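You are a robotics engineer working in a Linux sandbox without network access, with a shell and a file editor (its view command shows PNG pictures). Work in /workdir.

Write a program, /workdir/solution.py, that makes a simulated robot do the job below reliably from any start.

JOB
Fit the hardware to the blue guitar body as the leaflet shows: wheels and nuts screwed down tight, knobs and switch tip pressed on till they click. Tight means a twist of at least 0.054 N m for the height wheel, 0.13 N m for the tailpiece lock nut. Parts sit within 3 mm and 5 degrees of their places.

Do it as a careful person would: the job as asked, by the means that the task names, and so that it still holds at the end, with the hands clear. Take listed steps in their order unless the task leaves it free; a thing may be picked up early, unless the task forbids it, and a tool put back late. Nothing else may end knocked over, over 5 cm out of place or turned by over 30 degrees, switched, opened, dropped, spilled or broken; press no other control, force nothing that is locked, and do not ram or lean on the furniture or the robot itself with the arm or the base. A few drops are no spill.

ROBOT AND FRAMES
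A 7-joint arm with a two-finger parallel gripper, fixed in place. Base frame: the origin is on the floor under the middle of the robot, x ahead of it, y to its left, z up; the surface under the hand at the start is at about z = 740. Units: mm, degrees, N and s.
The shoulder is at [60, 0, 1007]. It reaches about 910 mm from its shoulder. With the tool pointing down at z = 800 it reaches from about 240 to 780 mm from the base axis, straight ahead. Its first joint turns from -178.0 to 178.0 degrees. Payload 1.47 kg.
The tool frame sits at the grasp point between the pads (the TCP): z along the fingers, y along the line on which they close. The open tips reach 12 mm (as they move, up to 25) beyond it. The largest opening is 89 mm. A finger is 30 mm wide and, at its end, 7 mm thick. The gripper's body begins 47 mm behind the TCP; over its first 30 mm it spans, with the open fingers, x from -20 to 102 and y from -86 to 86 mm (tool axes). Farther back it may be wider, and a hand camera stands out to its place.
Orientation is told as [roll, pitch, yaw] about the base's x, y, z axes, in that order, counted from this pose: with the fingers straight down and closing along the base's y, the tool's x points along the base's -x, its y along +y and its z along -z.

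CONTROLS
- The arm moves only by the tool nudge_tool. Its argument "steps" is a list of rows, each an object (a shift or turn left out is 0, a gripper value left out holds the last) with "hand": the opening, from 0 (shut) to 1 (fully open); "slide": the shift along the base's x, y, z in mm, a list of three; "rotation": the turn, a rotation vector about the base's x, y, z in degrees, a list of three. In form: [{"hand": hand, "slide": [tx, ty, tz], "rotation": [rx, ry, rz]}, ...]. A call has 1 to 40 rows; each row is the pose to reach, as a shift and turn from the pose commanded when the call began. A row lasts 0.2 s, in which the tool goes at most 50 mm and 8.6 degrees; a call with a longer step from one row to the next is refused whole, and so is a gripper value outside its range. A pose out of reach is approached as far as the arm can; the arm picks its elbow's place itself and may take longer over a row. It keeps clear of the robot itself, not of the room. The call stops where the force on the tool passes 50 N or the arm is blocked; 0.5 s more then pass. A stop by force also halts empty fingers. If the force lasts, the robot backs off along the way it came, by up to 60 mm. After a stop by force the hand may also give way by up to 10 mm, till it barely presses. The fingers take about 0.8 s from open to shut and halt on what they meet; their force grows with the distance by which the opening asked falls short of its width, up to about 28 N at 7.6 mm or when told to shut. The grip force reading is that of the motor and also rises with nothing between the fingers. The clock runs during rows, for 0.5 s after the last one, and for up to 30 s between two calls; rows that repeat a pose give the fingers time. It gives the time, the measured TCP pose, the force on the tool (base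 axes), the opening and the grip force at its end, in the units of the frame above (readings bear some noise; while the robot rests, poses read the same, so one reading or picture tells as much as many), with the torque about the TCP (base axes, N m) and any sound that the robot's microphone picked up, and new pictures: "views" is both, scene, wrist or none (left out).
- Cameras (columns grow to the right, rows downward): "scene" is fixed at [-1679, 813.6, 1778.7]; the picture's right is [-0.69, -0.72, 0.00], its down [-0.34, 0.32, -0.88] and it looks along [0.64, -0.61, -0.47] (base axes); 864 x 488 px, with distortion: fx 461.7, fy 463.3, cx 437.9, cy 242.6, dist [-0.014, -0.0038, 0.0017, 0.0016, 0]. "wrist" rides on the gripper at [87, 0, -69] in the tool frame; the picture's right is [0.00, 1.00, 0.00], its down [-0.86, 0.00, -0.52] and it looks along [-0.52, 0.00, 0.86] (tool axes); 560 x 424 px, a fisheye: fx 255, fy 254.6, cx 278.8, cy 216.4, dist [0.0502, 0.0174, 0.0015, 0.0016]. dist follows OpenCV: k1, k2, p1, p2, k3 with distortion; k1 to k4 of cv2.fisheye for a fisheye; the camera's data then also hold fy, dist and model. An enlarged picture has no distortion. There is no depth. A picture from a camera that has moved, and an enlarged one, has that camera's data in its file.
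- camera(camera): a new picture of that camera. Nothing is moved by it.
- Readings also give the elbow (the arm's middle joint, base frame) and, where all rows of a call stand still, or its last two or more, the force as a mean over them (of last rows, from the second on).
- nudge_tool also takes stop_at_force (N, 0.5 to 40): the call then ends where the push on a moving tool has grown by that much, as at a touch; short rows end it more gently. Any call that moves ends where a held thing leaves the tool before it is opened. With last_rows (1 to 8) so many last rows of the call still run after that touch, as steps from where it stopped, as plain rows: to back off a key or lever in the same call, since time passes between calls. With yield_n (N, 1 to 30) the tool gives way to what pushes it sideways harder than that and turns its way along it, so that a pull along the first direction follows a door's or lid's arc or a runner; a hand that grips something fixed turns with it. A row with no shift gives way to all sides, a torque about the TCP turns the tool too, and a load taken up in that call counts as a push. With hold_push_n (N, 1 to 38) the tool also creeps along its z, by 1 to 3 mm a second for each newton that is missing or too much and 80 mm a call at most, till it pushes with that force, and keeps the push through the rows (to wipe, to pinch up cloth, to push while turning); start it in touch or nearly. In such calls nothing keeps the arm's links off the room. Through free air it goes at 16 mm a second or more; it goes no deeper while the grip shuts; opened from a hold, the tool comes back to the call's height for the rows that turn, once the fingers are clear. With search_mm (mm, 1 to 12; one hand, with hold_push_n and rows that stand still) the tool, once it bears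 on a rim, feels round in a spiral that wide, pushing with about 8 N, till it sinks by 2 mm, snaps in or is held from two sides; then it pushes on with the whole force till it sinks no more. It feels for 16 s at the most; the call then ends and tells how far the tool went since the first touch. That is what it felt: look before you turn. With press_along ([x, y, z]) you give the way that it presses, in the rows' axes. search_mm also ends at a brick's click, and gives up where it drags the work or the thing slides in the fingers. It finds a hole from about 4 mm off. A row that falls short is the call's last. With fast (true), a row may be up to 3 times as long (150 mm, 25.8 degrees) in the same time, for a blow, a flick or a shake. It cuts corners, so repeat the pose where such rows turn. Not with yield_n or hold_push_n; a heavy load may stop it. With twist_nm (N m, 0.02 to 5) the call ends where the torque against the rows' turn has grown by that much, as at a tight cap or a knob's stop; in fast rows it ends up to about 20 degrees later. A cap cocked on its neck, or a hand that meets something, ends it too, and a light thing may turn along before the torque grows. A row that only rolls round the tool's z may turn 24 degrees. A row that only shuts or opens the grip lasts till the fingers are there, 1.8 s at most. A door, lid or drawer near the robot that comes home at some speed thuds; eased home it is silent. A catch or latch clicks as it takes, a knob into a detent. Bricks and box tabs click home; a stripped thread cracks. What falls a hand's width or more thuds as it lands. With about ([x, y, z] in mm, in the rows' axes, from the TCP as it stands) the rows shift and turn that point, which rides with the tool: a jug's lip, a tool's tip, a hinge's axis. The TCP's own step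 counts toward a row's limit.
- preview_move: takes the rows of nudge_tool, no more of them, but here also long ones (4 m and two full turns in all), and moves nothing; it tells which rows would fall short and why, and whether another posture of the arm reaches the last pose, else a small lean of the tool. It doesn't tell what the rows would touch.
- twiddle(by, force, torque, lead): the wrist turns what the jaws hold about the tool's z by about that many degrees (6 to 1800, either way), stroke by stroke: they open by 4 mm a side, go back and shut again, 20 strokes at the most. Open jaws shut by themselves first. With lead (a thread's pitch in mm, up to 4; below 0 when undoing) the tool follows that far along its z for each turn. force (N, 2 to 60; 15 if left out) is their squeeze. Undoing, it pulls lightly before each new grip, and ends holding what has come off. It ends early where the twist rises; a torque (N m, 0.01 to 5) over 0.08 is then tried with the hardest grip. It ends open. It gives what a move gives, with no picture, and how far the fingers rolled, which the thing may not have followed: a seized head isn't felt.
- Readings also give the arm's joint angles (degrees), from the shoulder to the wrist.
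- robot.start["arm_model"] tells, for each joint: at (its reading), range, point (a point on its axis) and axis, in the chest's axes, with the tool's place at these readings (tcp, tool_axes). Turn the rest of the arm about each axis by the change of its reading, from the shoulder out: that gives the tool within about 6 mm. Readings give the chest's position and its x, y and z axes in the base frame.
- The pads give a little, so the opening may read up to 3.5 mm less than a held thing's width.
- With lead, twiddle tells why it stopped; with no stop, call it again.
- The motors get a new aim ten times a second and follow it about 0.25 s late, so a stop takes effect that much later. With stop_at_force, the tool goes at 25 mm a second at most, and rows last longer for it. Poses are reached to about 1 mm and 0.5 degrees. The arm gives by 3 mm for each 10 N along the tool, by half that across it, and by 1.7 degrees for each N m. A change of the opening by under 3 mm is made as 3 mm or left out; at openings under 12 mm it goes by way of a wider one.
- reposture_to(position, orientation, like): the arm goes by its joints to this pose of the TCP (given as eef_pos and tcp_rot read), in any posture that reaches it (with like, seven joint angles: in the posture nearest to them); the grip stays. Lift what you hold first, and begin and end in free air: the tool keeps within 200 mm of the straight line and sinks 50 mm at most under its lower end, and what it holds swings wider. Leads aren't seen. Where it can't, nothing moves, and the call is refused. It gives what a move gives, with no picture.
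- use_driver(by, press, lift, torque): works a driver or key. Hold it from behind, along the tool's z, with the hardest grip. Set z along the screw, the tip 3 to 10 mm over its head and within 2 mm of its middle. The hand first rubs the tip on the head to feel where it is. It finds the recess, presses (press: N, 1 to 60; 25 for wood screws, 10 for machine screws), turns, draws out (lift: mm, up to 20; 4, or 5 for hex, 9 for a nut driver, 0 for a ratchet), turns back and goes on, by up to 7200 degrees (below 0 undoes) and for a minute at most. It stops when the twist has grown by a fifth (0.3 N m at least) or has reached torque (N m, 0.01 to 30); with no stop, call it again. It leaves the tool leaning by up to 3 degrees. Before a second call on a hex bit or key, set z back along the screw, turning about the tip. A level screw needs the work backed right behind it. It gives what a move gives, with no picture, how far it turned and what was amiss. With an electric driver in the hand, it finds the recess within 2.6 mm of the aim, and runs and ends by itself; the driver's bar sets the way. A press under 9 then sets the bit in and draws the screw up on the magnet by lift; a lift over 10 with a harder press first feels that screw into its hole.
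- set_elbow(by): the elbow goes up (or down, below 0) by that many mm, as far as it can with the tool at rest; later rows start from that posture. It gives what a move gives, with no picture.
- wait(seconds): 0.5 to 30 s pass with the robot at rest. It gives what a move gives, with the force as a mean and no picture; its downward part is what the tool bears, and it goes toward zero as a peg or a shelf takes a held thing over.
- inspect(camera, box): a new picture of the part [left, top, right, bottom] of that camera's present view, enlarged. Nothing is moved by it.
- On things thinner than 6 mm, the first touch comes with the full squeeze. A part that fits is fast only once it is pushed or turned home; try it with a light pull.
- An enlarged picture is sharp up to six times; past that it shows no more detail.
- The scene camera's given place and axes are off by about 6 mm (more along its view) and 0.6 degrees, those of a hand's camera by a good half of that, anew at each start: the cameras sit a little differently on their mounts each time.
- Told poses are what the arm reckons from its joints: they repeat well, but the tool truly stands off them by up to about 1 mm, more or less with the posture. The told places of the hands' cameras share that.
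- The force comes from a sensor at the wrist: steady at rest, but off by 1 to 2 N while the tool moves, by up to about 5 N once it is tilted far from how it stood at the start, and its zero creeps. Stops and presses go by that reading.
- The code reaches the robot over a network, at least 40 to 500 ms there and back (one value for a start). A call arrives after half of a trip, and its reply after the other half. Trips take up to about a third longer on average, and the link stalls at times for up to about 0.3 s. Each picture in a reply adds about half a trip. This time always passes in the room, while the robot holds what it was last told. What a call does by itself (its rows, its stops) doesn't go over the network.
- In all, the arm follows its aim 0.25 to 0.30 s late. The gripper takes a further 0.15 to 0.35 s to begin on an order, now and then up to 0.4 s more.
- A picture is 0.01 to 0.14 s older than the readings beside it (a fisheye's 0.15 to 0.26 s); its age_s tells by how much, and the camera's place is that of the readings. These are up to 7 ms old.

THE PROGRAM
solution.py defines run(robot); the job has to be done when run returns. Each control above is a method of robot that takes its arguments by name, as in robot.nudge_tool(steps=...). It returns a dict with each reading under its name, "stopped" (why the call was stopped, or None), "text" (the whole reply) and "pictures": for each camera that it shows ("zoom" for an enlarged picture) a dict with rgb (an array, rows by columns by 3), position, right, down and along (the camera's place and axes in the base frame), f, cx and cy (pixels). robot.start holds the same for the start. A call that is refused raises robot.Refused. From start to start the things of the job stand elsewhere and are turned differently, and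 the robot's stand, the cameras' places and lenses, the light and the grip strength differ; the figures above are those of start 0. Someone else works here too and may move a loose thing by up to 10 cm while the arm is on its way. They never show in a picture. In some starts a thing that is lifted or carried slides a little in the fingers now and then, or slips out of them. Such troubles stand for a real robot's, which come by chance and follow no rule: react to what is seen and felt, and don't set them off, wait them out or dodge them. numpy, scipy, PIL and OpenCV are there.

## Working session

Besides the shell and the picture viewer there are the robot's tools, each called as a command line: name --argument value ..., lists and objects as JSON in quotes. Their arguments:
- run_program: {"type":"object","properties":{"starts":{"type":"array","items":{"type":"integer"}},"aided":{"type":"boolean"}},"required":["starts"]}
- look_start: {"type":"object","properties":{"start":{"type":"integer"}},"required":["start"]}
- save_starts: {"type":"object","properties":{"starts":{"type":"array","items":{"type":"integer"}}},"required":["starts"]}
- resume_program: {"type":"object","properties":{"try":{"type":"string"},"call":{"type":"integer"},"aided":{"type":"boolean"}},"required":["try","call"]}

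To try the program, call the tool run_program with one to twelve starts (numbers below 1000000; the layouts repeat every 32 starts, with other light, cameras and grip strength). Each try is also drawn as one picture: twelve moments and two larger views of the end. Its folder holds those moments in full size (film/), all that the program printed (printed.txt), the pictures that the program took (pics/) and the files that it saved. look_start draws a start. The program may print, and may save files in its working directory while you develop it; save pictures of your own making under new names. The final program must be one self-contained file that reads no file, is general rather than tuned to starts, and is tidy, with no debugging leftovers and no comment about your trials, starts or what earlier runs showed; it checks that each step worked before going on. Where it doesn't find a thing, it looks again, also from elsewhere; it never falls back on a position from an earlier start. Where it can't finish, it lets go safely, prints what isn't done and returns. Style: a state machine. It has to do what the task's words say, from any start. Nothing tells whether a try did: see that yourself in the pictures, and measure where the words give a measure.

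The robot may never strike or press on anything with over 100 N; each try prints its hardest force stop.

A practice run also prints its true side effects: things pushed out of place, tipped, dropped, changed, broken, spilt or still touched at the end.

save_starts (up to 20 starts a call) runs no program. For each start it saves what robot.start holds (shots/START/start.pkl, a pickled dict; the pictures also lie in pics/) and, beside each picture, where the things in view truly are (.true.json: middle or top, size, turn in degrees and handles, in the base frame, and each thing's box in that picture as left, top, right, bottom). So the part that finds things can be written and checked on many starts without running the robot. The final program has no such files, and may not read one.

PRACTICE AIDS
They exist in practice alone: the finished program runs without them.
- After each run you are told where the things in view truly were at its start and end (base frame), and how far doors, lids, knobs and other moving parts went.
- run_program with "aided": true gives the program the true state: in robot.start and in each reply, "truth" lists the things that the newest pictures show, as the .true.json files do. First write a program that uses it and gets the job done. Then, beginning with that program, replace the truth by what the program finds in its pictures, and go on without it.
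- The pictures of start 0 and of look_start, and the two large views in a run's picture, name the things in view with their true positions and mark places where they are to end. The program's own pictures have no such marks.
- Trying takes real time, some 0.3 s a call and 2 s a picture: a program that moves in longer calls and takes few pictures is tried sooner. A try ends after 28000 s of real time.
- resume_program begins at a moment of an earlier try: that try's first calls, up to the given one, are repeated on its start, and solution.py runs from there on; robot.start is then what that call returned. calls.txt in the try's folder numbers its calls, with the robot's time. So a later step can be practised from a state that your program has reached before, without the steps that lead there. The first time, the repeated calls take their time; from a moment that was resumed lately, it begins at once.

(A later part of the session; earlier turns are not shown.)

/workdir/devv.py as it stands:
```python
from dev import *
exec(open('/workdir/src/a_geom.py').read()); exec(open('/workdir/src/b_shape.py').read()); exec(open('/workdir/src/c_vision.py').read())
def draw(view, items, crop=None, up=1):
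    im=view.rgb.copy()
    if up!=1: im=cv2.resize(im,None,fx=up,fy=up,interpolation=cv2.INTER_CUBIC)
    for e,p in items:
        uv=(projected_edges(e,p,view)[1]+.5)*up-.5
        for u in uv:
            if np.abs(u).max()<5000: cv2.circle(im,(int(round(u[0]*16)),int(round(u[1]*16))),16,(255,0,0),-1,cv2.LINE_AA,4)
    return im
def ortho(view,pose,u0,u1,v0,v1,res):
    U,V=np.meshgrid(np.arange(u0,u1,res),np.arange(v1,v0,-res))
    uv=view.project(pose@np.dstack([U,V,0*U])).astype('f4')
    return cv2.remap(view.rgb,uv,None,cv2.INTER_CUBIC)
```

```bash
cd /workdir && cat src/k_plan.py src/f_world.py
```

```text
# ---------------------------------------------------------------- choosing grasps and places

STANDOFF = 32.0
TWIST = 50.0
SHOVE = 30.0

# Where a part's waist may lie on the pads, from the middle of the finger tips.
OFFSETS = np.array([(x, 0, -depth) for x in (-17, -14, -11.5, -9, -5, 0, 5, 9, 11.5, 14, 17)
                    for depth in (-6, -2, 0.5, 2, 3, 4, 5, 6.5, 8, 11, 14)], float)
CORNERS = np.array([(x * side, 0, -depth) for side in (1, -1) for x, depth in ((13.0, 4.0), (13.4, 3.6), (13.8, 3.2))])


class Grasp(NamedTuple):
    """The tool's pose, the opening on the way in, the part's width, its pose in the shut jaws, and a pose to let it go in."""
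    tool: Pose
    opening: float
    width: float
    held: Pose
    refuge: Pose


def way_in(axes):
    """The steepest way down between the jaws."""
    return unit(axes[:, 1] * axes[2, 1] - Z)


def pinches(part):
    """Ways to close the jaws on a part: their line, the part's line that comes to lie on it, the width, and a cost."""
    kind, pose = part.kind, part.pose
    if kind.round:
        across = unit(np.cross(Z, pose.axis) + 1e-6 * X)
        lines = [(turn(pose.axis, a) @ across, 2 * kind.half[0], 0) for a in range(0, 360, 15)]
        lines += [(pose.axis * way, kind.height, 25) for way in (1, -1)]
    else:
        lines = [(line * way, width, 0.1 * width) for line, width in zip(pose.R.T, [*2 * kind.half, kind.height]) for way in (1, -1)]
    ways = [(line, line, width, cost + 45 * abs(line[2])) for line, width, cost in lines if width < 72 and abs(line[2]) < 0.6]
    for _, line, width, cost in list(ways):
        if width < 20 and (not kind.round or abs(line[2]) < 0.1 and abs(pose.axis[2]) < 0.3):
            skewed = [turn(Z, skew) @ unit(line * [1, 1, 0]) for skew in (0, 20, -20, 40, -40)]
            ways += [(jaws, line, width, 0.3 * cost + 12 + 1.2 * angle(jaws, line)) for jaws in skewed if angle(jaws, line) > 3]
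    return ways


def ways_down(kind, axes, width):
    """For a part with the given axes in the tool: the directions in the tool that could point down to set it down.

    Each comes with its cost, which is least if the part then falls the way it is wanted, and with how far
    the hand reaches below the part if that is held at the middle of the finger tips.
    """
    boxes = hand_boxes(width + 6) - Z * tip_reach(width)
    foot = -axes[:, 2]
    leans = np.unique(np.minimum(np.arange(0, 61, 6), angle(Z, foot)))
    downs = np.array([turn(np.cross(Z, foot) + 1e-6 * Y, lean) @ Z for lean in leans])
    if kind is SWITCH_TIP:
        downs, leans = Z[None], np.zeros(1)
    lowest = np.maximum(downs[:, None] * boxes[:, 0], downs[:, None] * boxes[:, 1]).sum(2)
    lowest[:, 10:] += 10
    overhang = lowest.max(1) + 0.8 - ((kind.hull - Z * kind.waist) @ axes.T @ downs.T).max(0)
    x, y, z = (downs @ axes).T
    tilt = np.degrees(np.arctan2(np.hypot(x, y) if kind.round else np.abs(x), -z))
    tipping = math.degrees(math.atan2(kind.half[0], kind.middle[2])) - (0 if kind.round else 4)
    on_side = 100 + 0.8 * np.abs(tilt - 85) + 100 * (tilt > 168 - tipping)
    cost = on_side if kind is SWITCH_TIP else np.where(tilt < tipping - (12 if kind.round else 3), tilt ** 2 / 60, on_side)
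    cost += 0.2 * leans + (0 if kind.round else 80 * y ** 2 + 300 * (np.abs(y) > 0.5))
    return downs, cost, overhang


def grip_cost(kind, axes, offsets):
    """For a part with the given axes in the tool: holding it near an edge of the pads, or far from its waist, is less sure."""
    flat = not kind.round or abs(axes[1, 2]) > 0.9
    extents = np.r_[np.minimum(0.6 * kind.half, 18) * flat, 0.33 * kind.height]
    steps = np.array(list(itertools.product(np.linspace(-1, 1, 5), repeat=3)))
    x, _, z = (offsets[:, None] + steps * extents @ axes.T).T
    bite = np.minimum(15 - np.abs(x), -z - PAD_SETBACK).max(0)
    overhang = np.maximum(np.abs(offsets[:, 0]) - 8, 0) + np.maximum(offsets[:, 2] + 5, 0)
    return np.where(bite > 1.5, 45 / np.maximum(bite - 0.8, 0.1), np.inf) + overhang + 0.1 * np.abs(offsets[:, 0])


def drop_cost(drop):
    return 2.5 * np.maximum(drop, 0) + 0.3 * np.maximum(drop, 0) ** 2


def cheapest_first(choices):
    """The choices without their leading cost, in its order."""
    return [choice[1:] for choice in sorted(choices, key=lambda choice: choice[0])]


class Planner:
    """Chooses how to take a part, and how to hold it at its place or to set it down. shunned: tool axes that failed."""

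    def __init__(self, arm, eyes, world, part, step, shunned):
        self.arm, self.eyes, self.world, self.part, self.step, self.shunned = arm, eyes, world, part, step, shunned
        self.relief = world.relief([part])
        self.reachable = {}

    def arm_fits(self, tool):
        """Whether the joints allow a pose and the way up from it, with the forearm and the wrist clear."""
        if abs(self.arm.roll_of(tool)) > 155 or plan_distance(tool.p, self.arm.shoulder) < 200:
            return False
        key = (*np.rint(tool.p / 12), *tool.R.round(2).ravel())
        if key not in self.reachable:
            joints = self.arm.posture(tool, 15)
            self.reachable[key] = joints is not None and self.arm.posture(tool.shifted(Z * 70), 8) is not None
            if self.reachable[key]:
                points = self.arm.chain(joints)[1]
                self.reachable[key] = self.relief.clearance(np.vstack([np.linspace(points[3], points[5], 6), points[6:]]), 60) > 62
        return self.reachable[key]

    def room_for(self, tool, opening, least=0.5):
        """Whether the hand is clear at a pose and on its way there, and the arm allows it."""
        backs = np.linspace(0, STANDOFF, 5 if abs(tool.R[2, 1]) > 0.05 else 1)
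        way = (tool.shifted(-way_in(tool.R) * back) for back in backs)
        return all(hand_clearance(self.relief, pose, opening) > least for pose in way) and self.arm_fits(tool)

    def grasp(self, part, axes, line, width, offset):
        """The grasp with the part's waist at an offset from the middle of the finger tips, if there is room for it."""
        waist, least = part.pose @ (Z * part.kind.waist), 0.0 if part.kind is SWITCH_TIP else 0.5
        tool = Pose(waist - axes @ (offset + self.eyes.grip_offset + Z * tip_reach(width)), axes)
        pinched = part.pose.turned(swing(line, axes[:, 1]), waist)
        if hand_clearance(self.relief, tool, width) < least:
            return None
        if angle(line, axes[:, 1]) > 3 and self.relief.clearance(pinched @ part.kind.edges.point) < -4:
            return None
        x, y, _ = (tool.local(part.pose @ part.kind.edges.point) - self.eyes.grip_offset).T
        needed = 2 * np.abs(y[np.abs(x) < 24]).max(initial=width / 2)
        for spare in (9, 5):
            if needed + spare < FULL_OPENING and self.room_for(tool, needed + spare, least):
                return Grasp(tool, needed + spare, width, tool.inverse() @ pinched, tool)
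        return None

    def approaches(self, part, pitches):
        """Tool axes for each way of taking a part, with the part's line and width and a cost."""
        for jaws, line, width, cost in pinches(part):
            for pitch in pitches:
                fingers = turn(jaws, pitch) @ unit(jaws * jaws[2] - Z)
                axes = np.column_stack([np.cross(jaws, fingers), jaws, fingers])
                probe = Pose(part.centre - 20 * fingers, axes)
                if np.linalg.norm(probe.p - 247 * fingers - self.arm.shoulder) < 735:
                    failed = sum(np.linalg.norm(turn_vector(axes @ R.T)) < 25 for R in self.shunned)
                    yield axes, line, width, cost + 0.3 * abs(pitch) + 0.06 * abs(self.arm.roll_of(probe)) + 40 * failed

    def direct_grasp(self, part):
        """A grasp with which a part can go straight to its place, or None. The switch tip is taken lying, at a slant."""
        kind, choices = part.kind, []
        for axes, line, width, cost in self.approaches(part, (0, 55, -55, 60, -60, 50, -50)):
            lean = angle(axes[:, 2], -part.pose.axis)
            if angle(line, axes[:, 1]) > 0.5:
                continue
            if lean < 0.5 and part.pose.axis[2] > 0.999:
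                choices += [(cost + 30 * up, axes, line, width, Z * (kind.tips + up - kind.waist)) for up in (0, 0.7, 1.5, 2.9)]
            elif lean < 42 and kind is SWITCH_TIP and abs(line[2]) < 0.1:
                choices += [(cost + abs(lean - 35) + 10 * offset[2], axes, line, width, offset) for offset in CORNERS]
        for choice in cheapest_first(choices):
            grasp = self.grasp(part, *choice)
            if grasp and self.hold_at(grasp):
                return grasp
        return None

    def hold_at(self, grasp):
        """The part's pose in the body's frame when caught at its place, turned so that the hand has room; or None."""
        step, choices = self.step, []
        for yaw in range(0, 360, 15 if step.kind.round else 180):
            place = Pose((*step.at, step.caught), turn(Z, yaw))
            tool = self.world.body @ place @ grasp.held.inverse()
            choices.append((abs(self.arm.roll_of(tool)) + 0.3 * np.linalg.norm(turn_vector(tool.R @ grasp.tool.R.T)), place, tool))
        for place, tool in cheapest_first(choices):
            sweep = (0, -TWIST / 2, TWIST / 2) if step.kind.round else (0,)
            if all(self.room_for(tool.turned(turn(Z, a), self.world.body @ place.p), grasp.width + 1, -0.5) for a in sweep):
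                return place
        return None

    def staging_grasp(self):
        """A grasp with which the part can be set down nearer to upright and within easy reach, or None."""
        part, choices, stageable = self.part, [], {}
        floor = self.relief.at(ball(part.centre, 25)).min()
        for axes, line, width, cost in self.approaches(part, range(-60, 61, 10)):
            held = axes.T @ swing(line, axes[:, 1]) @ part.pose.R
            downs, down_cost, overhang = ways_down(part.kind, held, width)
            costs = (down_cost[:, None] + drop_cost(overhang[:, None] - downs @ OFFSETS.T)).min(0) + grip_cost(part.kind, held, OFFSETS)
            lowest = (part.pose @ (Z * part.kind.waist))[2] - OFFSETS @ axes[2] - np.abs(axes[2, :2]) @ (16, width / 2 + 2)
            choices += [(cost + costs[i], axes, line, width, OFFSETS[i]) for i in np.flatnonzero((costs < np.inf) & (lowest > floor))]
        for choice in cheapest_first(choices):
            grasp = stageable.get(choice[0].tobytes(), True) and self.grasp(part, *choice)
            refuge = grasp and self.staging_pose(grasp)
            if refuge:
                return grasp._replace(refuge=refuge)
            if grasp:
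                stageable[choice[0].tobytes()] = False
        return None

    def staging_pose(self, grasp):
        """The tool's pose in which to let the held part go over a free place of the board, or None."""
        kind = self.part.kind
        waist = grasp.held @ (Z * kind.waist)
        downs, cost, overhang = ways_down(kind, grasp.held.R, grasp.width)
        drop = overhang - downs @ (waist - Z * tip_reach(grasp.width))
        for i in np.argsort(cost + drop_cost(drop))[:2]:
            height = self.world.board.p[2] + max(drop[i], 0) + ((grasp.held @ kind.hull - waist) @ downs[i]).max()
            for spot in self.free_spots:
                tools = [Pose(np.array([*spot[:2], height]) - R @ waist, R)
                         for R in (turn(Z, yaw) @ swing(downs[i], -Z) for yaw in range(0, 360, 20))]
                for tool in sorted(tools, key=lambda tool: abs(self.arm.roll_of(tool))):
                    if self.room_for(tool, grasp.width + 6) and (kind is not SWITCH_TIP or self.takes_tip(tool @ grasp.held)):
                        return tool
        return None

    def takes_tip(self, pose):
        """Whether the switch tip could be taken to its place if it lay about so."""
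        lying = Pose([*pose.p[:2], self.world.board.p[2] + TIP_LYING_HEIGHT], swing(pose.axis, pose.axis * [1, 1, 0]) @ pose.R)
        return all(self.direct_grasp(Part(SWITCH_TIP, lying.turned(turn(Z, a), lying.p))) for a in (-12, 12))

    def free_spots(self):
        """A few roomy places on the board within easy reach, the best first."""
        board, relief = self.world.board, self.relief
        u, v = np.arange(-450, 451, 5.0), np.arange(-175, 176, 5.0)
        points = board @ level(np.dstack(np.meshgrid(u, v)).reshape(-1, 2))
        free = (np.abs(relief.at(points, 3) - board.p[2]) < 0.5).reshape(len(v), len(u))
        free[[0, -1]] = free[:, [0, -1]] = False
        cells = np.rint((board.local(self.world.clutter)[:, :2] - [u[0], v[0]]) / 5).astype(int)
        free[np.clip(cells[:, 1], 0, len(v) - 1), np.clip(cells[:, 0], 0, len(u) - 1)] = False
        room = 5 * cv2.distanceTransform(free.astype(np.uint8), cv2.DIST_L2, 5).ravel() - self.part.kind.radius
        reach = plan_distance(points, self.arm.shoulder)
        by_body = relief.at(points, 60) > self.world.body.p[2] - 1
        cost = 0.03 * plan_distance(points, self.part.centre) - np.minimum(room, 45) + 15 * by_body
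        cost += 0.2 * np.maximum(np.abs(reach - 480) - 100, 0)
        cost[(room < 3) | (reach < 290) | (reach > 680)] = np.inf
        spots = []
        while len(spots) < 8 and np.isfinite(cost.min()):
            spots.append(points[cost.argmin()])
            cost[plan_distance(points, spots[-1]) < 60] = np.inf
        return spots

    def shove(self):
        """For a part that lies too near something: the open hand's pose with a pad behind one end, and the way to push."""
        part, everything, choices = self.part, self.world.relief(), []
        long_way = unit((part.pose.axis if part.kind.round else part.pose.R[:, 1]) * [1, 1, 0] + 1e-6 * X)
        hull = part.pose @ part.kind.hull
        for along, side in ((long_way * end, side) for end in (1, -1) for side in (1, -1)):
            crowded = (self.relief.at(hull + turn(Z, 90 * side) @ along * 14, 2) - hull[:, 2].min()).clip(0).mean()
            for slant, aside, lean, roll in itertools.product((70, 45, 30, 20), (0, 6, 11), (0, 15, 30), (90, -90)):
                way = turn(Z, slant * side) @ along
                touch = hull[hull @ way < (hull @ way).min() + 0.1].mean(0)
                axes = turn(way, lean * np.sign(np.cross(Z, way) @ (touch - self.arm.shoulder))) @ hand_axes(bearing(way) + roll)
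                pad = np.array([*touch[:2], hull[:, 2].min() + 2.5 + 16 * abs(axes[2, 0])]) - 3 * way + turn(Z, 90 * side) @ way * aside
                tool = Pose(pad + way * FULL_OPENING / 2 - axes[:, 2] * tip_reach(FULL_OPENING), axes)
                choices.append((100 * crowded - slant + aside + 2 * lean + 0.05 * abs(self.arm.roll_of(tool)), tool, way * SHOVE))
        for tool, push in cheapest_first(choices)[:len(choices) // 2]:
            free = all(self.room_for(tool.shifted(push * share), FULL_OPENING) for share in (0, 0.5, 1))
            if free and hand_clearance(everything, tool, FULL_OPENING) > 0.5:
                return tool, push
        return None
# ---------------------------------------------------------------- what stands where

MAP_LOW, MAP_SIZE = np.array([-700.0, -400.0]), (1400, 1000)
LEAFLET_HALF, LEAFLET_RISE, LEAFLET_RUN, LEAFLET_DEPTH = 210.0, 265.0, 150.0, 195.0


class Part:
    """A part where it was last seen, or is thought to be.

    fresh: seen from close by and not touched since; fitted: put at its place; fast: screwed tight or clicked home.
    """

    def __init__(self, kind, pose, fresh=False):
        self.kind, self.pose, self.fresh, self.fitted, self.fast = kind, pose, fresh, False, False

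    def hides(self, points, eye):
        way = points[:, None] + unit(eye - points)[:, None] * np.arange(1, 70, 1.5)[:, None]
        return (self.kind.distance(self.pose.local(way)) < 0.7).any(1)

    @property
    def centre(self):
        return self.pose @ self.kind.middle


class Relief:
    """The height of everything, on a millimetre grid that lies along the work board."""

    def __init__(self, board, heights):
        self.board, self.heights, self.grown = board, heights, {0: heights}

    def cells(self, points):
        return self.board.local(points)[..., :2] - MAP_LOW

    def at(self, points, margin=0):
        if margin not in self.grown:
            disc = cv2.getStructuringElement(cv2.MORPH_ELLIPSE if margin < 5 else cv2.MORPH_RECT, (2 * margin + 1,) * 2)
            self.grown[margin] = cv2.dilate(self.heights, disc)
        cell = np.clip(np.rint(self.cells(points)).astype(int), 0, np.subtract(MAP_SIZE, 1))
        return self.grown[margin][cell[..., 1], cell[..., 0]]

    def clearance(self, points, margin=0):
        return (points[..., 2] - self.at(points, margin)).min(-1)

    def fill(self, outline, height):
        cv2.fillPoly(self.heights, [np.rint(self.cells(outline) * 16).astype(np.int32)], float(height), shift=4)

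    def add(self, solid, pose):
        """Raises the relief to a solid's upper side."""
        hull = pose @ solid.hull()
        planes = ConvexHull(np.column_stack([self.cells(hull), hull[:, 2]])).equations
        low = np.clip(np.floor(self.cells(hull).min(0)).astype(int), 0, MAP_SIZE)
        high = np.clip(np.ceil(self.cells(hull).max(0)).astype(int) + 1, 0, MAP_SIZE)
        patch = self.heights[low[1]:high[1], low[0]:high[0]]
        if patch.size:
            inside = np.zeros(patch.shape, np.uint8)
            cv2.fillConvexPoly(inside, cv2.convexHull(np.rint((self.cells(hull) - low) * 16).astype(np.int32)), 1, shift=4)
            roofs = np.unique(planes[planes[:, 2] > 0.15].round(4), axis=0)
            cells = np.dstack(np.meshgrid(np.arange(low[0], high[0]), np.arange(low[1], high[1])))
            top = (-(cells @ roofs[:, :2].T + roofs[:, 3]) / roofs[:, 2]).min(-1)
            np.maximum(patch, np.where(inside > 0, top, 0), out=patch, casting="unsafe")

    def hides(self, points, eye):
        """Which points have something between them and an eye."""
        rays = unit(eye - points)
        way = points[:, None] + rays[:, None] * np.r_[2:20:1.5, 20:100:4][:, None]
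        return (way[..., 2] < self.at(way) - 1.0).any(1)


def level(outline, z=0.0):
    return np.column_stack([outline, np.full(len(outline), z)])


def rectangle(half, at=(0, 0), z=0.0):
    return level(np.array([(1, 1), (-1, 1), (-1, -1), (1, -1)]) * half + at, z)


class World:
    """The body and the work board (top faces), the leaflet (front edge) and the parts, as last seen."""

    def __init__(self, body):
        self.body = body
        self.board = body @ Pose((1, 0, -BODY_HEIGHT))
        self.leaflet = None
        self.parts = []
        self.clutter = np.zeros((0, 3))

    @property
    def bench(self):
        return self.board.p[2] - BOARD_HEIGHT

    def missing(self, kinds):
        """Those of the kinds of which fewer parts are known than the job needs."""
        return [kind for kind in kinds if sum(part.kind is kind for part in self.parts) < sum(step.kind is kind for step in STEPS)]

    def move_body(self, body):
        for part in self.parts:
            if part.fitted:
                part.pose = body @ self.body.inverse() @ part.pose
        self.body = body

    def ground(self):
        """The relief of the broad surfaces alone."""
        return self.relief(self.parts, pins=False)

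    def relief(self, without=(), pins=True):
        """Everything but the given parts, with or without the body's fittings and the board's stands."""
        relief = Relief(self.board, np.full(MAP_SIZE[::-1], self.bench, np.float32))
        relief.fill(self.board @ rectangle(np.subtract(BOARD_HALF, 0.5)), self.board.p[2])
        relief.fill(self.body @ level(BODY_OUTLINE), self.body.p[2])
        for at in (NECK_CAVITY, BRIDGE_CAVITY):
            relief.fill(self.body @ rectangle(np.subtract(CAVITY_HALF, 0.5), at), self.body.p[2] - CAVITY_DEPTH)
        if self.leaflet is not None:
            for rise in np.arange(0, LEAFLET_RISE + 1, 5.0):
                front = max(rise - 5, 0) * LEAFLET_RUN / LEAFLET_RISE
                half = (LEAFLET_HALF + 3, (LEAFLET_DEPTH - front) / 2)
                relief.fill(self.leaflet @ rectangle(half, (0, front + half[1])), self.bench + rise)
        fixtures = [(self.body, at, solids) for at, solids in FITTINGS] + [(self.board, at, solids) for at, _, solids in STANDS]
        for frame, at, solids in fixtures if pins else ():
            for solid in solids:
                relief.add(solid, frame @ Pose((*at, 0)))
        for part in self.parts:
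            if part not in without:
                for solid in part.kind.solids:
                    relief.add(solid, part.pose)
        return relief


def behind(*things):
    """Tells which points a view does not show, as the hand or one of the things (reliefs, parts) is in the way."""
    def hidden(points, view):
        return np.any([view.behind_hand(points), *(thing.hides(points, view.camera.p) for thing in things)], 0)
    return hidden


def hand_clearance(relief, tool, opening, margin=1):
    """How far the finger ends stay above things, and the rest of the hand (with more room round it)."""
    ends, rest = hand_points(round(opening))
    return min(relief.clearance(tool @ ends, margin), relief.clearance(tool @ rest, 8) - 4)
```

```bash
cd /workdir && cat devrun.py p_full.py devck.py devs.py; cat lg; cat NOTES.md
```

```text
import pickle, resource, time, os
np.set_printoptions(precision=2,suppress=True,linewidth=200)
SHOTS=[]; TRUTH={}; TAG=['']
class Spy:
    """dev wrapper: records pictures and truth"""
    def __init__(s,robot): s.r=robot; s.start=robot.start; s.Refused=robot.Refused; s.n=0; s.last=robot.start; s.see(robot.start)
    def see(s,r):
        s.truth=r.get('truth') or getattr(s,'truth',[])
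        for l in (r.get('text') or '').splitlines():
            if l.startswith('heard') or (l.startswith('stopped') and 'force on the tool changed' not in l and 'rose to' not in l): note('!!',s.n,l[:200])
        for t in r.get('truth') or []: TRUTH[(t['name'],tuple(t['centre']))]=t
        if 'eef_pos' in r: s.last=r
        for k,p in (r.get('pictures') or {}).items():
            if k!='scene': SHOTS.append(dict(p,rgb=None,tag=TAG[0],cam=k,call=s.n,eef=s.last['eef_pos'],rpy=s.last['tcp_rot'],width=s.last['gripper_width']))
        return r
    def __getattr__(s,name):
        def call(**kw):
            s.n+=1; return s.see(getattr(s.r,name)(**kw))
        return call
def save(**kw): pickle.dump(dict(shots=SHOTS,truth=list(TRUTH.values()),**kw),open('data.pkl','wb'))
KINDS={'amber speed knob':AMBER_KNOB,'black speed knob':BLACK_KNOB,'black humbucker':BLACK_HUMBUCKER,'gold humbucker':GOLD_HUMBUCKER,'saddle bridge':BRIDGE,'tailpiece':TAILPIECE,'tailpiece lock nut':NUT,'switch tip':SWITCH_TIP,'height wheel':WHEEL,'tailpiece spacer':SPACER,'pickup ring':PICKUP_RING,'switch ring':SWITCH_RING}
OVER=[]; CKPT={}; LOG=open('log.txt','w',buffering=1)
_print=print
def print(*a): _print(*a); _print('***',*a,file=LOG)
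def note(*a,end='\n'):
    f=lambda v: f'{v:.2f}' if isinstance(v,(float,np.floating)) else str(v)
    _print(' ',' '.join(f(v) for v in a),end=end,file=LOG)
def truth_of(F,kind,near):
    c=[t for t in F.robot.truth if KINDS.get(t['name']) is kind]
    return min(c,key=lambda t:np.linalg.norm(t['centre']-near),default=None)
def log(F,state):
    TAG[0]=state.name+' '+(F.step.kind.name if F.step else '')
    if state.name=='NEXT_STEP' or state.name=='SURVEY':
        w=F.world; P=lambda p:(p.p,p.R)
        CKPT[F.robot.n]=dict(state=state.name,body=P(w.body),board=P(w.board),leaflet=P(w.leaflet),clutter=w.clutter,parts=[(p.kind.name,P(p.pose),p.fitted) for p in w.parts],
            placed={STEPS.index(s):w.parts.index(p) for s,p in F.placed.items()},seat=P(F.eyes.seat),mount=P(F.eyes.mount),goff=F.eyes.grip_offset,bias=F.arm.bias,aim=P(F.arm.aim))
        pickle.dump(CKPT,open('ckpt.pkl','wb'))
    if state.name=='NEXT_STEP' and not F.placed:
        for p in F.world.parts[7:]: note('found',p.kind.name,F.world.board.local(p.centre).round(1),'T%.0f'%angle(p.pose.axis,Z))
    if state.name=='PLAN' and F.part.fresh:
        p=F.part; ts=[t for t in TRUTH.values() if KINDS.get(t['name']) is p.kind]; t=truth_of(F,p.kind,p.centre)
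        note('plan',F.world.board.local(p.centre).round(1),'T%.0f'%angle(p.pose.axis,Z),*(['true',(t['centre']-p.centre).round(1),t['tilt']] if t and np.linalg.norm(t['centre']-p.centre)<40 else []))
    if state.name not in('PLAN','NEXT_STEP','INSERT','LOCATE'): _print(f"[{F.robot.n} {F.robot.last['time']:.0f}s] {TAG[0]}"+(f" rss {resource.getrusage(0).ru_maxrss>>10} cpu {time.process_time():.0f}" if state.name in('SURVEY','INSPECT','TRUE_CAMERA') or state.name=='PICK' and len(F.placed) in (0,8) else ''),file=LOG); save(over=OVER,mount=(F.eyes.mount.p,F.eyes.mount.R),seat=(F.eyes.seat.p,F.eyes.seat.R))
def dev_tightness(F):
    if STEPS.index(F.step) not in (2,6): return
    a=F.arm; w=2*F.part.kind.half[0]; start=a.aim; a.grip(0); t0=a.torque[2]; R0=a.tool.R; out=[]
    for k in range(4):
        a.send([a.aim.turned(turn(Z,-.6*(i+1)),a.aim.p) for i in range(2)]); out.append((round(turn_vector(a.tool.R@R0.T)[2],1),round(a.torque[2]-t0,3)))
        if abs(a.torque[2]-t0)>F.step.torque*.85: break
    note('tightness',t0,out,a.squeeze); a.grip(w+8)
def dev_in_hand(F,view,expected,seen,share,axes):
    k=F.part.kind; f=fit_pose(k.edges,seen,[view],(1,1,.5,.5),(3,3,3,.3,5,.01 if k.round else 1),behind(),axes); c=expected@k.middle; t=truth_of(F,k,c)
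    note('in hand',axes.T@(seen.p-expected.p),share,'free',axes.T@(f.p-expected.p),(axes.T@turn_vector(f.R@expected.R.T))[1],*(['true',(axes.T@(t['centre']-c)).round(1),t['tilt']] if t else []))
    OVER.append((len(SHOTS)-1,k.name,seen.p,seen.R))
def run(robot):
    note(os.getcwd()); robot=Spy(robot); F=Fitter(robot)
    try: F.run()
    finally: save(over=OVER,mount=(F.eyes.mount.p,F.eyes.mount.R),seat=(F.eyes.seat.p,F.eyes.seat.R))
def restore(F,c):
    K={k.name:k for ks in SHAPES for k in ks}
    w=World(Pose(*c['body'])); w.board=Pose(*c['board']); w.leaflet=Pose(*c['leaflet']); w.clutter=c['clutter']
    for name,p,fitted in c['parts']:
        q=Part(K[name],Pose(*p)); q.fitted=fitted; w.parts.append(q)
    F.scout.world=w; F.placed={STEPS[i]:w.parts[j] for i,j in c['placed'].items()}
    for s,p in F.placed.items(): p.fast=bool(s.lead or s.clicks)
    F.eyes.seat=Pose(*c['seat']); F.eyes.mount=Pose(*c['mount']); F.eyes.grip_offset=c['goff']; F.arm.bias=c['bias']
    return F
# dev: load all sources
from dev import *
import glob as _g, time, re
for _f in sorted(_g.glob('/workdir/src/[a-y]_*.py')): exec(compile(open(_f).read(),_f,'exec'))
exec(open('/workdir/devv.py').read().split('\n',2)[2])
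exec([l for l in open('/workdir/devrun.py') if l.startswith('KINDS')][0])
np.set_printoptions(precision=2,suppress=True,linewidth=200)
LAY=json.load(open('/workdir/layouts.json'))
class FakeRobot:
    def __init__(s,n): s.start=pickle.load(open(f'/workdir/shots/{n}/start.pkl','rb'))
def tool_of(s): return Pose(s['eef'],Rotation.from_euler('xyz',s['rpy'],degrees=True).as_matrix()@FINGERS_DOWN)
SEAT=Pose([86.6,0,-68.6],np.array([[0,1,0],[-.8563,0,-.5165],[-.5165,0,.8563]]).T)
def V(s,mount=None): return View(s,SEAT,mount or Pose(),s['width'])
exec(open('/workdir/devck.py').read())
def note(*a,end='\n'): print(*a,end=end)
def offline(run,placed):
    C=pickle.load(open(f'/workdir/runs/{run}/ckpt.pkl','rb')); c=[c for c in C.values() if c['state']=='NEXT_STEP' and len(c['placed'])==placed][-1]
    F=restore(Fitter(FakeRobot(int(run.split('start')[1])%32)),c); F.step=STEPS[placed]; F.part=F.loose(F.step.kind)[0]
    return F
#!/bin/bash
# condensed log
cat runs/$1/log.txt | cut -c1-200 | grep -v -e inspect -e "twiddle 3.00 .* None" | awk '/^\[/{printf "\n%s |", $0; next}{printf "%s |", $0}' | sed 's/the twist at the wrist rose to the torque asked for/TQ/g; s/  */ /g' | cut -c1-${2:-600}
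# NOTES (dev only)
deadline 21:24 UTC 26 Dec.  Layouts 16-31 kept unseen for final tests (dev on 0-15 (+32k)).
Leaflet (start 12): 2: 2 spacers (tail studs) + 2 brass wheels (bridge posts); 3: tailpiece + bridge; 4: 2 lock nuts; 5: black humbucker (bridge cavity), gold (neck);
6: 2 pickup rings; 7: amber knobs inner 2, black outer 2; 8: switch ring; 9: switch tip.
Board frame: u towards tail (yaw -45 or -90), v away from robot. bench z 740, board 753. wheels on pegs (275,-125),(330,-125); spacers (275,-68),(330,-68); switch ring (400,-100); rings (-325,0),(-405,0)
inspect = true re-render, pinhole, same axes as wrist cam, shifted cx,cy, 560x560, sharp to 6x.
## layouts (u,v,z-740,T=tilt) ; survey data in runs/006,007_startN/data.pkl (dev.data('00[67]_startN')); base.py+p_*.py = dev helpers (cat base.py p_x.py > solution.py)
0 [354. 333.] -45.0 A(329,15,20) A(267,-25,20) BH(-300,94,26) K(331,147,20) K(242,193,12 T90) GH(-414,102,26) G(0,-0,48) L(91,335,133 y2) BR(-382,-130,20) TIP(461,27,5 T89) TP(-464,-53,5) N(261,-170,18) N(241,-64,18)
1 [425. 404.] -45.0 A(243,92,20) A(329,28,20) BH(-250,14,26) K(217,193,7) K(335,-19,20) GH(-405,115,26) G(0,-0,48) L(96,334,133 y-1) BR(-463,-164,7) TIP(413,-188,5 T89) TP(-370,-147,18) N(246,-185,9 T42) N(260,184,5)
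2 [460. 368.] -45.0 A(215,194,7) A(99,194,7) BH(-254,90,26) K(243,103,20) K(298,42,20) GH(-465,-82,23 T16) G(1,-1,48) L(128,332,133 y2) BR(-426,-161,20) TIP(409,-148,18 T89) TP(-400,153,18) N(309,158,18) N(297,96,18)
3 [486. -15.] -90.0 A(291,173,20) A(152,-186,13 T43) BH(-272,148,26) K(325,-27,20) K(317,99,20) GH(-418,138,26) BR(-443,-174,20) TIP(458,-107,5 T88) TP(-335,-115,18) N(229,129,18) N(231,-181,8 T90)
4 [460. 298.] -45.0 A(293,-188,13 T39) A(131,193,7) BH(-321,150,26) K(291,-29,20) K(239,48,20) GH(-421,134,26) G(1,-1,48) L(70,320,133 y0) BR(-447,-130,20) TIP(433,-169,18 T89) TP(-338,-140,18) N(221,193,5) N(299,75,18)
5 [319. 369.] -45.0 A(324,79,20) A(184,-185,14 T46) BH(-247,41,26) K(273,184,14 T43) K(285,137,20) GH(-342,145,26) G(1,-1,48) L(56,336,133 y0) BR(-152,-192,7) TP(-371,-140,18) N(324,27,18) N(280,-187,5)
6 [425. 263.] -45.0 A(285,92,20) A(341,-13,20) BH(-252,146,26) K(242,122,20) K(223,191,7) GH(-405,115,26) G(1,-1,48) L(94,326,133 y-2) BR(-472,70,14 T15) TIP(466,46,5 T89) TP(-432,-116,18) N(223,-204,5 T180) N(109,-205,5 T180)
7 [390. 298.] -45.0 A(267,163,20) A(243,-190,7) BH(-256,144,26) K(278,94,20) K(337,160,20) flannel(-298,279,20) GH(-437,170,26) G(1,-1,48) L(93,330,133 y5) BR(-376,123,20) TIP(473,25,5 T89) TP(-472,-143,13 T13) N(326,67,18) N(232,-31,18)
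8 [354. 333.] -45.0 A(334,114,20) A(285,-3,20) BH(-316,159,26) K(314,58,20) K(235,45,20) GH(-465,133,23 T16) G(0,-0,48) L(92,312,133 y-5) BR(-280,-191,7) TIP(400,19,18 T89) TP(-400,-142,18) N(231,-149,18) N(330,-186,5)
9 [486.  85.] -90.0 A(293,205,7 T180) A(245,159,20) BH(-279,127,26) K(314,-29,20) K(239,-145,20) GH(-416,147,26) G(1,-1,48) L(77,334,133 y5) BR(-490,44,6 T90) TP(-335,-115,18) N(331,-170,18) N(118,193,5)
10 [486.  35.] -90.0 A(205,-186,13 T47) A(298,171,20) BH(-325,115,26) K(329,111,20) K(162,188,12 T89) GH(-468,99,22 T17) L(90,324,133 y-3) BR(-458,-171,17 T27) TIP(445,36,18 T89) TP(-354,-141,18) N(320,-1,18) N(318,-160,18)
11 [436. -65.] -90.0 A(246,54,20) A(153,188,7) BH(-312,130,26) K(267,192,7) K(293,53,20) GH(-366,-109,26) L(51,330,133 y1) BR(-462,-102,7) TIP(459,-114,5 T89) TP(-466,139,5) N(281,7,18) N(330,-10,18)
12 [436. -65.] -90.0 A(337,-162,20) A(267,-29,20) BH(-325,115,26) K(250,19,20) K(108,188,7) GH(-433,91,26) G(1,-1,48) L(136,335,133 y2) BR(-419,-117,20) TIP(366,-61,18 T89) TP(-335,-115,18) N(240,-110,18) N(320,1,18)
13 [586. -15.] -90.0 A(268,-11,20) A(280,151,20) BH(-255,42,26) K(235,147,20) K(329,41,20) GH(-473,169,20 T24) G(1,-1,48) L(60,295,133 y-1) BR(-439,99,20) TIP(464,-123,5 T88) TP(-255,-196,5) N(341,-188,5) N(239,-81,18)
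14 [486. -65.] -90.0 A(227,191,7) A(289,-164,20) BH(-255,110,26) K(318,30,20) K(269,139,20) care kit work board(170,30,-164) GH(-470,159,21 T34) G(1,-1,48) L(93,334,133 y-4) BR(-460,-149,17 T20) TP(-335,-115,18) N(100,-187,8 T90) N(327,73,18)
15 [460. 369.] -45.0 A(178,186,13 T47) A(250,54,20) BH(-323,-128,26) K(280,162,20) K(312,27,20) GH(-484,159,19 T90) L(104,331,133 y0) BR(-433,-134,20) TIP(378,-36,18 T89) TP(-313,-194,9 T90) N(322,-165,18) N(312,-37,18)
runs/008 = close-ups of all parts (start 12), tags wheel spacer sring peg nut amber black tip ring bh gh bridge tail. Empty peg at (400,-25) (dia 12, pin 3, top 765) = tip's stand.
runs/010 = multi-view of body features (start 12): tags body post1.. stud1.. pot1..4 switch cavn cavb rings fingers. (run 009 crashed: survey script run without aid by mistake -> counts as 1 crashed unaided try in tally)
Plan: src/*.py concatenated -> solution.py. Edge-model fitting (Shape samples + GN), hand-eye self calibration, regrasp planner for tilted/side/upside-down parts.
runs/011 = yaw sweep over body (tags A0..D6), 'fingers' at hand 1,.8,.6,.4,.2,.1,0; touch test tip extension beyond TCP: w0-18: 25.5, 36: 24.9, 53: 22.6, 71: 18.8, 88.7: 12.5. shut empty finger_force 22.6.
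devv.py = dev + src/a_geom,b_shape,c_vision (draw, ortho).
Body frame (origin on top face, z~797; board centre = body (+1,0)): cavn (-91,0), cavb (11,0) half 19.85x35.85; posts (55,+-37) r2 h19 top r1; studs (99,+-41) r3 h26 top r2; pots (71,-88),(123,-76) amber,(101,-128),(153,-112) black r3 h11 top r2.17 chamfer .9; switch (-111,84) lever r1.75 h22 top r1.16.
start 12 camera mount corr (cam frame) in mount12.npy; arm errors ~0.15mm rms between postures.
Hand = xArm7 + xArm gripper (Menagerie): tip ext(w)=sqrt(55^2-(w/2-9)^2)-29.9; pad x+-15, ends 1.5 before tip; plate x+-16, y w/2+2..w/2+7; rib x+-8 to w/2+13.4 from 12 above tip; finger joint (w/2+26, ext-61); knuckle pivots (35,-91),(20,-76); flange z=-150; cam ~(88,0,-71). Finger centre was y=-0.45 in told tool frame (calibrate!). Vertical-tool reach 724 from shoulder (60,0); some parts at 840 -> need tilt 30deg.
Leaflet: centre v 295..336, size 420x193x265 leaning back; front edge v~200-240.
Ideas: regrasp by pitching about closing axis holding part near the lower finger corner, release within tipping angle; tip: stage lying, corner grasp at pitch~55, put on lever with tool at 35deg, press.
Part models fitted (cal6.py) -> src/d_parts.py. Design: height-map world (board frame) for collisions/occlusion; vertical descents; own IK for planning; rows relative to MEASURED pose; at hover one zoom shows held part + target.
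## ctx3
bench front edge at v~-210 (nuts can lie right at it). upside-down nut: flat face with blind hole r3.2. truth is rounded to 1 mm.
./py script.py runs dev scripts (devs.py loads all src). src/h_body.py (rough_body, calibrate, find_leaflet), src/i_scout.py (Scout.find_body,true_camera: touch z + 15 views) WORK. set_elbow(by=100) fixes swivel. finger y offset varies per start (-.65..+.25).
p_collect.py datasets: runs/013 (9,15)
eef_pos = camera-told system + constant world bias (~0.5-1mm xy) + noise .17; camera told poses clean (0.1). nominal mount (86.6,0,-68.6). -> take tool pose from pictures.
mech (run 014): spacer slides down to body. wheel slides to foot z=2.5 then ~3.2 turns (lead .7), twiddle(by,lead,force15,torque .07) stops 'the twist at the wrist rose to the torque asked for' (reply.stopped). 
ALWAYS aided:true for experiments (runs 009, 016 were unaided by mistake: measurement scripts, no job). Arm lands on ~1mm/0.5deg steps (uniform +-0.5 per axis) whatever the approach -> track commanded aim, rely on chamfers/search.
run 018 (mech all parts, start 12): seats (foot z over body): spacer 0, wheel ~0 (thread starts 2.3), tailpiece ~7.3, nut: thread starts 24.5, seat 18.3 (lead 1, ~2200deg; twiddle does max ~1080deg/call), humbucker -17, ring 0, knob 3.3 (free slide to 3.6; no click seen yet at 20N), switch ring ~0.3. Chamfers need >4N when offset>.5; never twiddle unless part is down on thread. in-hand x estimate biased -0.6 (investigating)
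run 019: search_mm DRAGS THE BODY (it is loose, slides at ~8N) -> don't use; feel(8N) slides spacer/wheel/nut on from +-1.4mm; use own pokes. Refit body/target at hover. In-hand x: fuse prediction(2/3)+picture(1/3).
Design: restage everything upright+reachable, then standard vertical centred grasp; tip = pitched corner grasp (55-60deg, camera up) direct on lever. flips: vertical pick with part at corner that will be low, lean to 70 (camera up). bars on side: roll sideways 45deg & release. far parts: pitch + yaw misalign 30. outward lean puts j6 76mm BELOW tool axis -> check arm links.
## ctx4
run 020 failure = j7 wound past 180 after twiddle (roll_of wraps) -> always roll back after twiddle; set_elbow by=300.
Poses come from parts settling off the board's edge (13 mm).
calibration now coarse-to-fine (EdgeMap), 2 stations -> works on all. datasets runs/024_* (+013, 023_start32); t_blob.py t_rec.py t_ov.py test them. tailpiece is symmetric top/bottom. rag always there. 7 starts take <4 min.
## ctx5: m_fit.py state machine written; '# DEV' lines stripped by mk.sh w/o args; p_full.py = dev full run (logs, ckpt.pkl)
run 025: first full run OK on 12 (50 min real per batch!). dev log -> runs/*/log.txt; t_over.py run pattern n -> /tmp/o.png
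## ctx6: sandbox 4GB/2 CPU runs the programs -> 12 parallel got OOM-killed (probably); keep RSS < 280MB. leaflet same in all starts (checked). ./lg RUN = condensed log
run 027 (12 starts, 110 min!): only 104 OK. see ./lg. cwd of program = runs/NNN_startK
```

```bash
cd /workdir && cat src/g_eyes.py src/j_scout.py
```

```text
# ---------------------------------------------------------------- looking


class Eyes:
    """The hand's camera: where to put it, and its pictures."""

    def __init__(self, robot, arm):
        self.robot, self.arm = robot, arm
        picture = robot.start["pictures"]["wrist"]
        self.lens = {key: picture[key] for key in ("f", "fy", "cx", "cy", "dist")}
        self.size = np.array(picture["rgb"].shape[1::-1])
        self.seat = arm.tool.inverse() @ Pose(picture["position"], np.array([picture[k] for k in ("right", "down", "along")]).T)
        self.mount = Pose()
        self.grip_offset = np.zeros(3)

    def fisheye(self, local):
        """Pixels in the plain picture of points in the camera's axes."""
        off = np.hypot(local[..., 0], local[..., 1])[..., None] + 1e-9
        theta = np.arctan2(off, local[..., 2:])
        bent = theta * (1 + sum(k * theta ** (2 * i + 2) for i, k in enumerate(self.lens["dist"])))
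        return local[..., :2] / off * bent * [self.lens["f"], self.lens["fy"]] + [self.lens["cx"], self.lens["cy"]]

    def in_sight(self, tool, points, opening):
        """The share of points that the camera sees past the hand."""
        local = tool.local(points)
        pixels = self.fisheye(self.seat.local(local))
        inside = (pixels > 12).all(1) & (pixels < self.size - 12).all(1) & (np.linalg.norm(pixels - self.size / 2, axis=1) < 230)
        return (inside & ~behind_hand(local, self.seat.p, opening)).mean()

    def stance(self, relief, eye, points, opening=FULL_OPENING):
        """A tool pose with the camera at eye and the points in sight, or None."""
        outward = np.cross(heading(self.arm.azimuth(eye)), Z)
        now = self.arm.roll_of(self.arm.tool)
        choices = []
        for lean in (0, 15, 30, 45):
            for roll in [now, *range(-150, 151, 15)]:
                R = hand_axes(self.arm.azimuth(eye) - roll, outward * lean)
                tool = Pose(eye - R @ self.seat.p, R)
                seen = self.in_sight(tool, points, opening)
                choices.append((abs(roll - now) + 0.3 * abs(roll) + 5 * lean + 1500 * (1 - seen), seen, tool))
        for _, seen, tool in sorted(choices, key=lambda choice: choice[0]):
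            near = np.linalg.norm((tool.p - self.arm.shoulder)[:2]) < 195
            if seen > 0.6 and not near and hand_clearance(relief, tool, opening, 8) > 12 and self.arm.posture(tool, 12) is not None:
                return tool
        return None

    def shoot(self, points):
        """An enlarged picture round some points, from where the hand is."""
        pixels = self.fisheye((self.arm.tool @ self.seat @ self.mount).local(points))
        middle, half = (pixels.max(0) + pixels.min(0)) / 2, max(np.ptp(pixels, axis=0).max() / 2, 40)
        low = np.clip(middle - half, 0, self.size - 40)
        box = np.r_[low, np.clip(middle + half, low + 40, self.size)]
        picture = self.robot.inspect(camera="wrist", box=[int(b) for b in box])["pictures"]["zoom"]
        return View(picture, self.seat, self.mount, self.arm.opening)


def ball(centre, radius):
    return centre + radius * np.vstack([np.eye(3), -np.eye(3), [np.zeros(3)]])


def travel(arm, relief, goal, opening=None, load=None, room=14.0):
    """Goes up, across and down to a pose, no higher than the way needs. load: points of a held thing, in tool axes."""
    widths = {round(arm.opening), round(arm.opening if opening is None else opening)}

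    def lack(pose):
        clear = min(hand_clearance(relief, pose, width, 8) for width in widths)
        if load is not None:
            clear = min(clear, relief.clearance(pose @ load, 8))
        return max(room - clear, 0)

    count = int(np.linalg.norm(goal.p - arm.tool.p) / 12 + abs(arm.roll_of(goal) - arm.roll_of(arm.tool)) / 8) + 2
    way = [arm.between(arm.aim, goal, i / count) for i in range(count + 1)]
    for pose in way[1:-1]:
        out = (pose.p - arm.shoulder) * [1, 1, 0]
        pose.p += unit(out) * max(215 - np.linalg.norm(out), 0)
    lifts = np.array([lack(pose) for pose in way])
    heights = np.array([pose.p[2] for pose in way]) + lifts
    heights = np.minimum(np.maximum.accumulate(heights), np.maximum.accumulate(heights[::-1])[::-1])
    heights = np.maximum.reduce([heights, np.r_[heights[0], heights[:-1]], np.r_[heights[1:], heights[-1]]])
    way = [Pose([*pose.p[:2], z], pose.R) for pose, z in zip(way, heights)]
    if opening is not None and lifts[0] > 0:
        arm.move(way[0])
    arm.move(*way[:-1:3], way[-1], goal, opening=opening)
    arm.raise_elbow()


ZONE_HALF = 125.0
NEAR_ZONES = [(180, -105), (390, -105), (390, 105), (180, 105), (-190, 105), (-400, 105), (-400, -105), (-190, -105)]
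FAR_ZONES = [(0, -105), (0, 105), (580, -105), (580, 105), (-590, 105), (-590, -105)]


class Scout:
    """Finds out where everything is."""

    def __init__(self, robot, arm, eyes):
        self.robot, self.arm, self.eyes = robot, arm, eyes
        self.world = None

    def look(self, eye, points, relief=None):
        """A view of some points from eye, or None if the camera cannot get there."""
        relief = relief or self.world.relief()
        tool = self.eyes.stance(relief, eye, points, self.arm.opening)
        if tool is None:
            return None
        travel(self.arm, relief, tool)
        return self.eyes.shoot(points)

    def find_body(self):
        arm, eyes = self.arm, self.eyes
        picture = self.robot.start["pictures"]["wrist"]
        for azimuth in (0, 50, -50, 100, -100, None):
            camera = arm.tool @ eyes.seat
            body, match = rough_body(picture["rgb"], lambda points: eyes.fisheye(camera.local(points)))
            if match > 0.4:
                break
            if azimuth is None:
                raise Trouble("the guitar body is not in sight")
            arm.move(Pose([*arm.tool.p[:2], ROUGH_BENCH + 350], arm.tool.R))
            arm.move(Pose(heading(azimuth) * 400 + Z * (ROUGH_BENCH + 350), hand_axes(azimuth)))
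            picture = self.robot.camera(camera="wrist")["pictures"]["wrist"]
        arm.move(Pose([*arm.tool.p[:2], max(arm.tool.p[2], ROUGH_BENCH + 330)], arm.tool.R), opening=FULL_OPENING)
        self.world = World(body)
        view = self.look(body @ (0, 30, 360), patch(body, (-230, 250), (-170, 170)))
        if view is None:
            raise Trouble("the guitar body is out of reach")
        body, match = rough_body(view.rgb, view.project)
        body = fit_pose(OUTLINE_EDGES, body, [view], (10, 10, 6, 6, 3, 3), (20, 20, 1, 0.05, 0.05, 5), behind())
        self.world = World(body)
        self.world.leaflet = self.find_leaflet()

    def true_camera(self):
        """Feels the height of the body, then fits the camera's mount to views of the body from all round."""
        arm, eyes, world = self.arm, self.eyes, self.world
        relief, spot = world.relief(), world.body @ (-35, -55, 0)
        above = Pose(spot + Z * (tip_reach(20) + 12), hand_axes(arm.azimuth(spot)))
        travel(arm, relief, above, opening=20)
        fingers = eyes.shoot(arm.tool @ ball(Z * 12, 24))
        if not arm.feel(-Z * 24, 2.0, 0.6):
            raise Trouble("the body's top was not felt")
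        body = Pose([*world.body.p[:2], arm.tool.p[2] - tip_reach(arm.opening)], world.body.R)
        arm.move(above)
        views, tools = [], []
        stations = [((-50, 25), (-125, 65), (-45, 95)), ((100, -40), (45, 165), (-140, 50))]
        for (at, *ranges), way in zip(stations, (1, -1)):
            for roll, height in ((-150, 110), (-90, 70), (-30, 110), (30, 70), (90, 110), (150, 70))[::way]:
                spot = body @ (*at, height)
                travel(arm, relief, Pose(spot, hand_axes(arm.azimuth(spot) - roll)), opening=FULL_OPENING)
                tools.append(arm.tool)
                views.append(eyes.shoot(patch(body, *ranges, 10)))
        seats = [tool.inverse() @ view.told for tool, view in zip(tools, views)]
        eyes.seat = Pose(np.mean([seat.p for seat in seats], 0), Rotation.from_matrix([seat.R for seat in seats]).mean().as_matrix())
        arm.bias = np.mean([tool.p - (view.told @ eyes.seat.inverse()).p for tool, view in zip(tools, views)], 0)
        arm.aim = arm.aim.shifted(-arm.bias)
        body, eyes.mount = calibrate(body, views)
        match = agreement(EXACT_EDGES, body, views, behind())[0]
        if match < 0.45:
            raise Trouble("the body's fittings are not where its outline puts them")
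        fingers.camera, fingers.tool = fingers.told @ eyes.mount, fingers.told @ eyes.seat.inverse()
        seen = fit_pose(finger_edges(fingers.opening), fingers.tool, [fingers], (1.5, 1, 0.5, 0.5), (1, 1, 0.01, 0.01, 0.01, 0.01))
        eyes.grip_offset = fingers.tool.local(seen.p) * Y
        self.world = World(body)
        self.world.leaflet = world.leaflet
        self.world.leaflet = self.find_leaflet()

    def find_leaflet(self):
        world = self.world
        for u in (90, 0, 180):
            view = self.look(world.body @ (u, 80, 360), patch(world.board, (u - 290, u + 290), (170, 280), -BOARD_HEIGHT))
            leaflet = view and leaflet_edge(world, view)
            if leaflet:
                return leaflet
        return world.board @ Pose((90, BOARD_HALF[1] + 25, -BOARD_HEIGHT))

    def follow_body(self):
        """Looks at the body again, as it may have been moved."""
        world = self.world
        view = self.look(world.body @ (0, 20, 330), patch(world.body, (-300, 300), (-220, 220)))
        if view is None:
            raise Trouble("the guitar body is out of reach")
        rough, share = rough_body(view.rgb, view.project)
        moved = share > 0.4 and plan_distance(rough @ (200, 0, 0), world.body @ (200, 0, 0)) + plan_distance(rough.p, world.body.p) > 20
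        body = Pose([*rough.p[:2], world.body.p[2]], rough.R) if moved else world.body
        slack = (20, 20, 0.01, 0.01, 0.01, 5)
        world.move_body(fit_pose(OUTLINE_EDGES, body, [view], (12, 12, 8, 6, 4, 3, 2), slack, behind()))
        views = [self.look(world.body @ (u, v, 220), patch(world.body, (u - 70, u + 70), (v - 70, v + 70))) for u, v in ((-60, 25), (105, -45))]
        hidden = behind(world.relief(pins=False))
        world.move_body(fit_pose(EXACT_EDGES, world.body, [v for v in views if v], (3, 3, 2, 2, 1, 1, 0.6), slack, hidden))

    def views_round(self, centre, radius, without=()):
        """Close views of a place from three sides, steeper where something is in the way."""
        relief, views = self.world.relief(), []
        others, first = self.world.relief(without, pins=False), yaw_and_lean(self.arm.tool.R)[0]
        rim = np.array([centre + heading(a) * 8 for a in range(0, 360, 45)])
        for side in (0, 120, 240):
            for aside, up in ((75, 185), (50, 195), (25, 200), (0, 215), (-40, 240)):
                eye = centre + heading(first + side) * aside + Z * up
                view = (aside <= 0 or others.hides(rim, eye).mean() < 0.4) and self.look(eye, ball(centre, radius), relief)
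                if view:
                    views.append(view)
                    break
        return views

    def examine(self, spot, size):
        """The part at a spot where something of about a size (radius) lies, or None."""
        small = size < SMALL
        views = self.views_round(spot + Z * (3 if small else 7), 32 if small else 75)
        shapes = [kinds for kinds in SHAPES if (kinds[0].radius < SMALL or not small)]
        part = recognise(self.world, views, spot, 12 if small else 32, shapes) if len(views) > 1 else None
        if part and not small and part.kind.radius < SMALL:
            return self.examine(part.centre - Z * 3, part.kind.radius)
        return part

    def locate(self, part):
        """Looks closely at a part that is thought to lie at its pose. Gives it as it is seen, or None."""
        world, kind = self.world, part.kind
        views = self.views_round(part.centre, kind.radius + 20, [part])
        world.parts.remove(part)
        if len(views) < 2:
            return None
        hidden = behind(world.relief(pins=False))
        pose = refine(kind, part.pose, views, hidden)
        if match(kind, pose, views, hidden)[0] > 0.6 and angle(pose.axis, Z) < 5 and kind.yellow == looks_yellow(kind, pose, views):
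            found = settle(world, kind, pose, views, hidden)
        else:
            found = recognise(world, views, part.centre, 20, [[kind]])
        if found:
            world.parts.append(found)
        return found

    def search(self, zones, on_body, kinds):
        """Looks over zones (middles in the board's frame) and examines what shows. Tells whether all of the kinds are found."""
        world, marks, views = self.world, [np.zeros((0, 3))], []
        for u, v in zones:
            points = patch(world.board, (u - ZONE_HALF, u + ZONE_HALF), (max(v - ZONE_HALF, BENCH_FRONT - 20), v + ZONE_HALF))
            for nearer in (1, 0.8, 0.6):
                view = self.look(world.board @ (u * nearer, v * nearer, 300), points)
                if view:
                    views.append(((u, v), view))
                    break
        hidden = behind(world.relief())
        world.board = fit_pose(BOARD_EDGES, world.board, [view for _, view in views], (3, 2, 1), (1, 1, 0.01, 0.001, 0.001, 0.1), hidden)
        marks = np.vstack(marks + [unexplained(world, view, middle, ZONE_HALF, on_body) for middle, view in views])
        world.clutter = marks
        views.clear()
        for _ in range(30):
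            cluster = likeliest_cluster(marks)
            if cluster is None or not world.missing(kinds):
                break
            spot, size = cluster
            part = self.examine(spot, max(size, min(kind.radius for kind in world.missing(kinds))))
            if part:
                world.parts.append(part)
                outline = cv2.convexHull((part.pose @ part.kind.hull)[:, :2].astype(np.float32))
                marks = marks[[cv2.pointPolygonTest(outline, (x, y), True) < -0.6 * part.kind.height - 4 for x, y, _ in marks]]
                world.clutter = marks
            else:
                marks = marks[plan_distance(marks, spot) > size + 1]
        return not world.missing(kinds)
```

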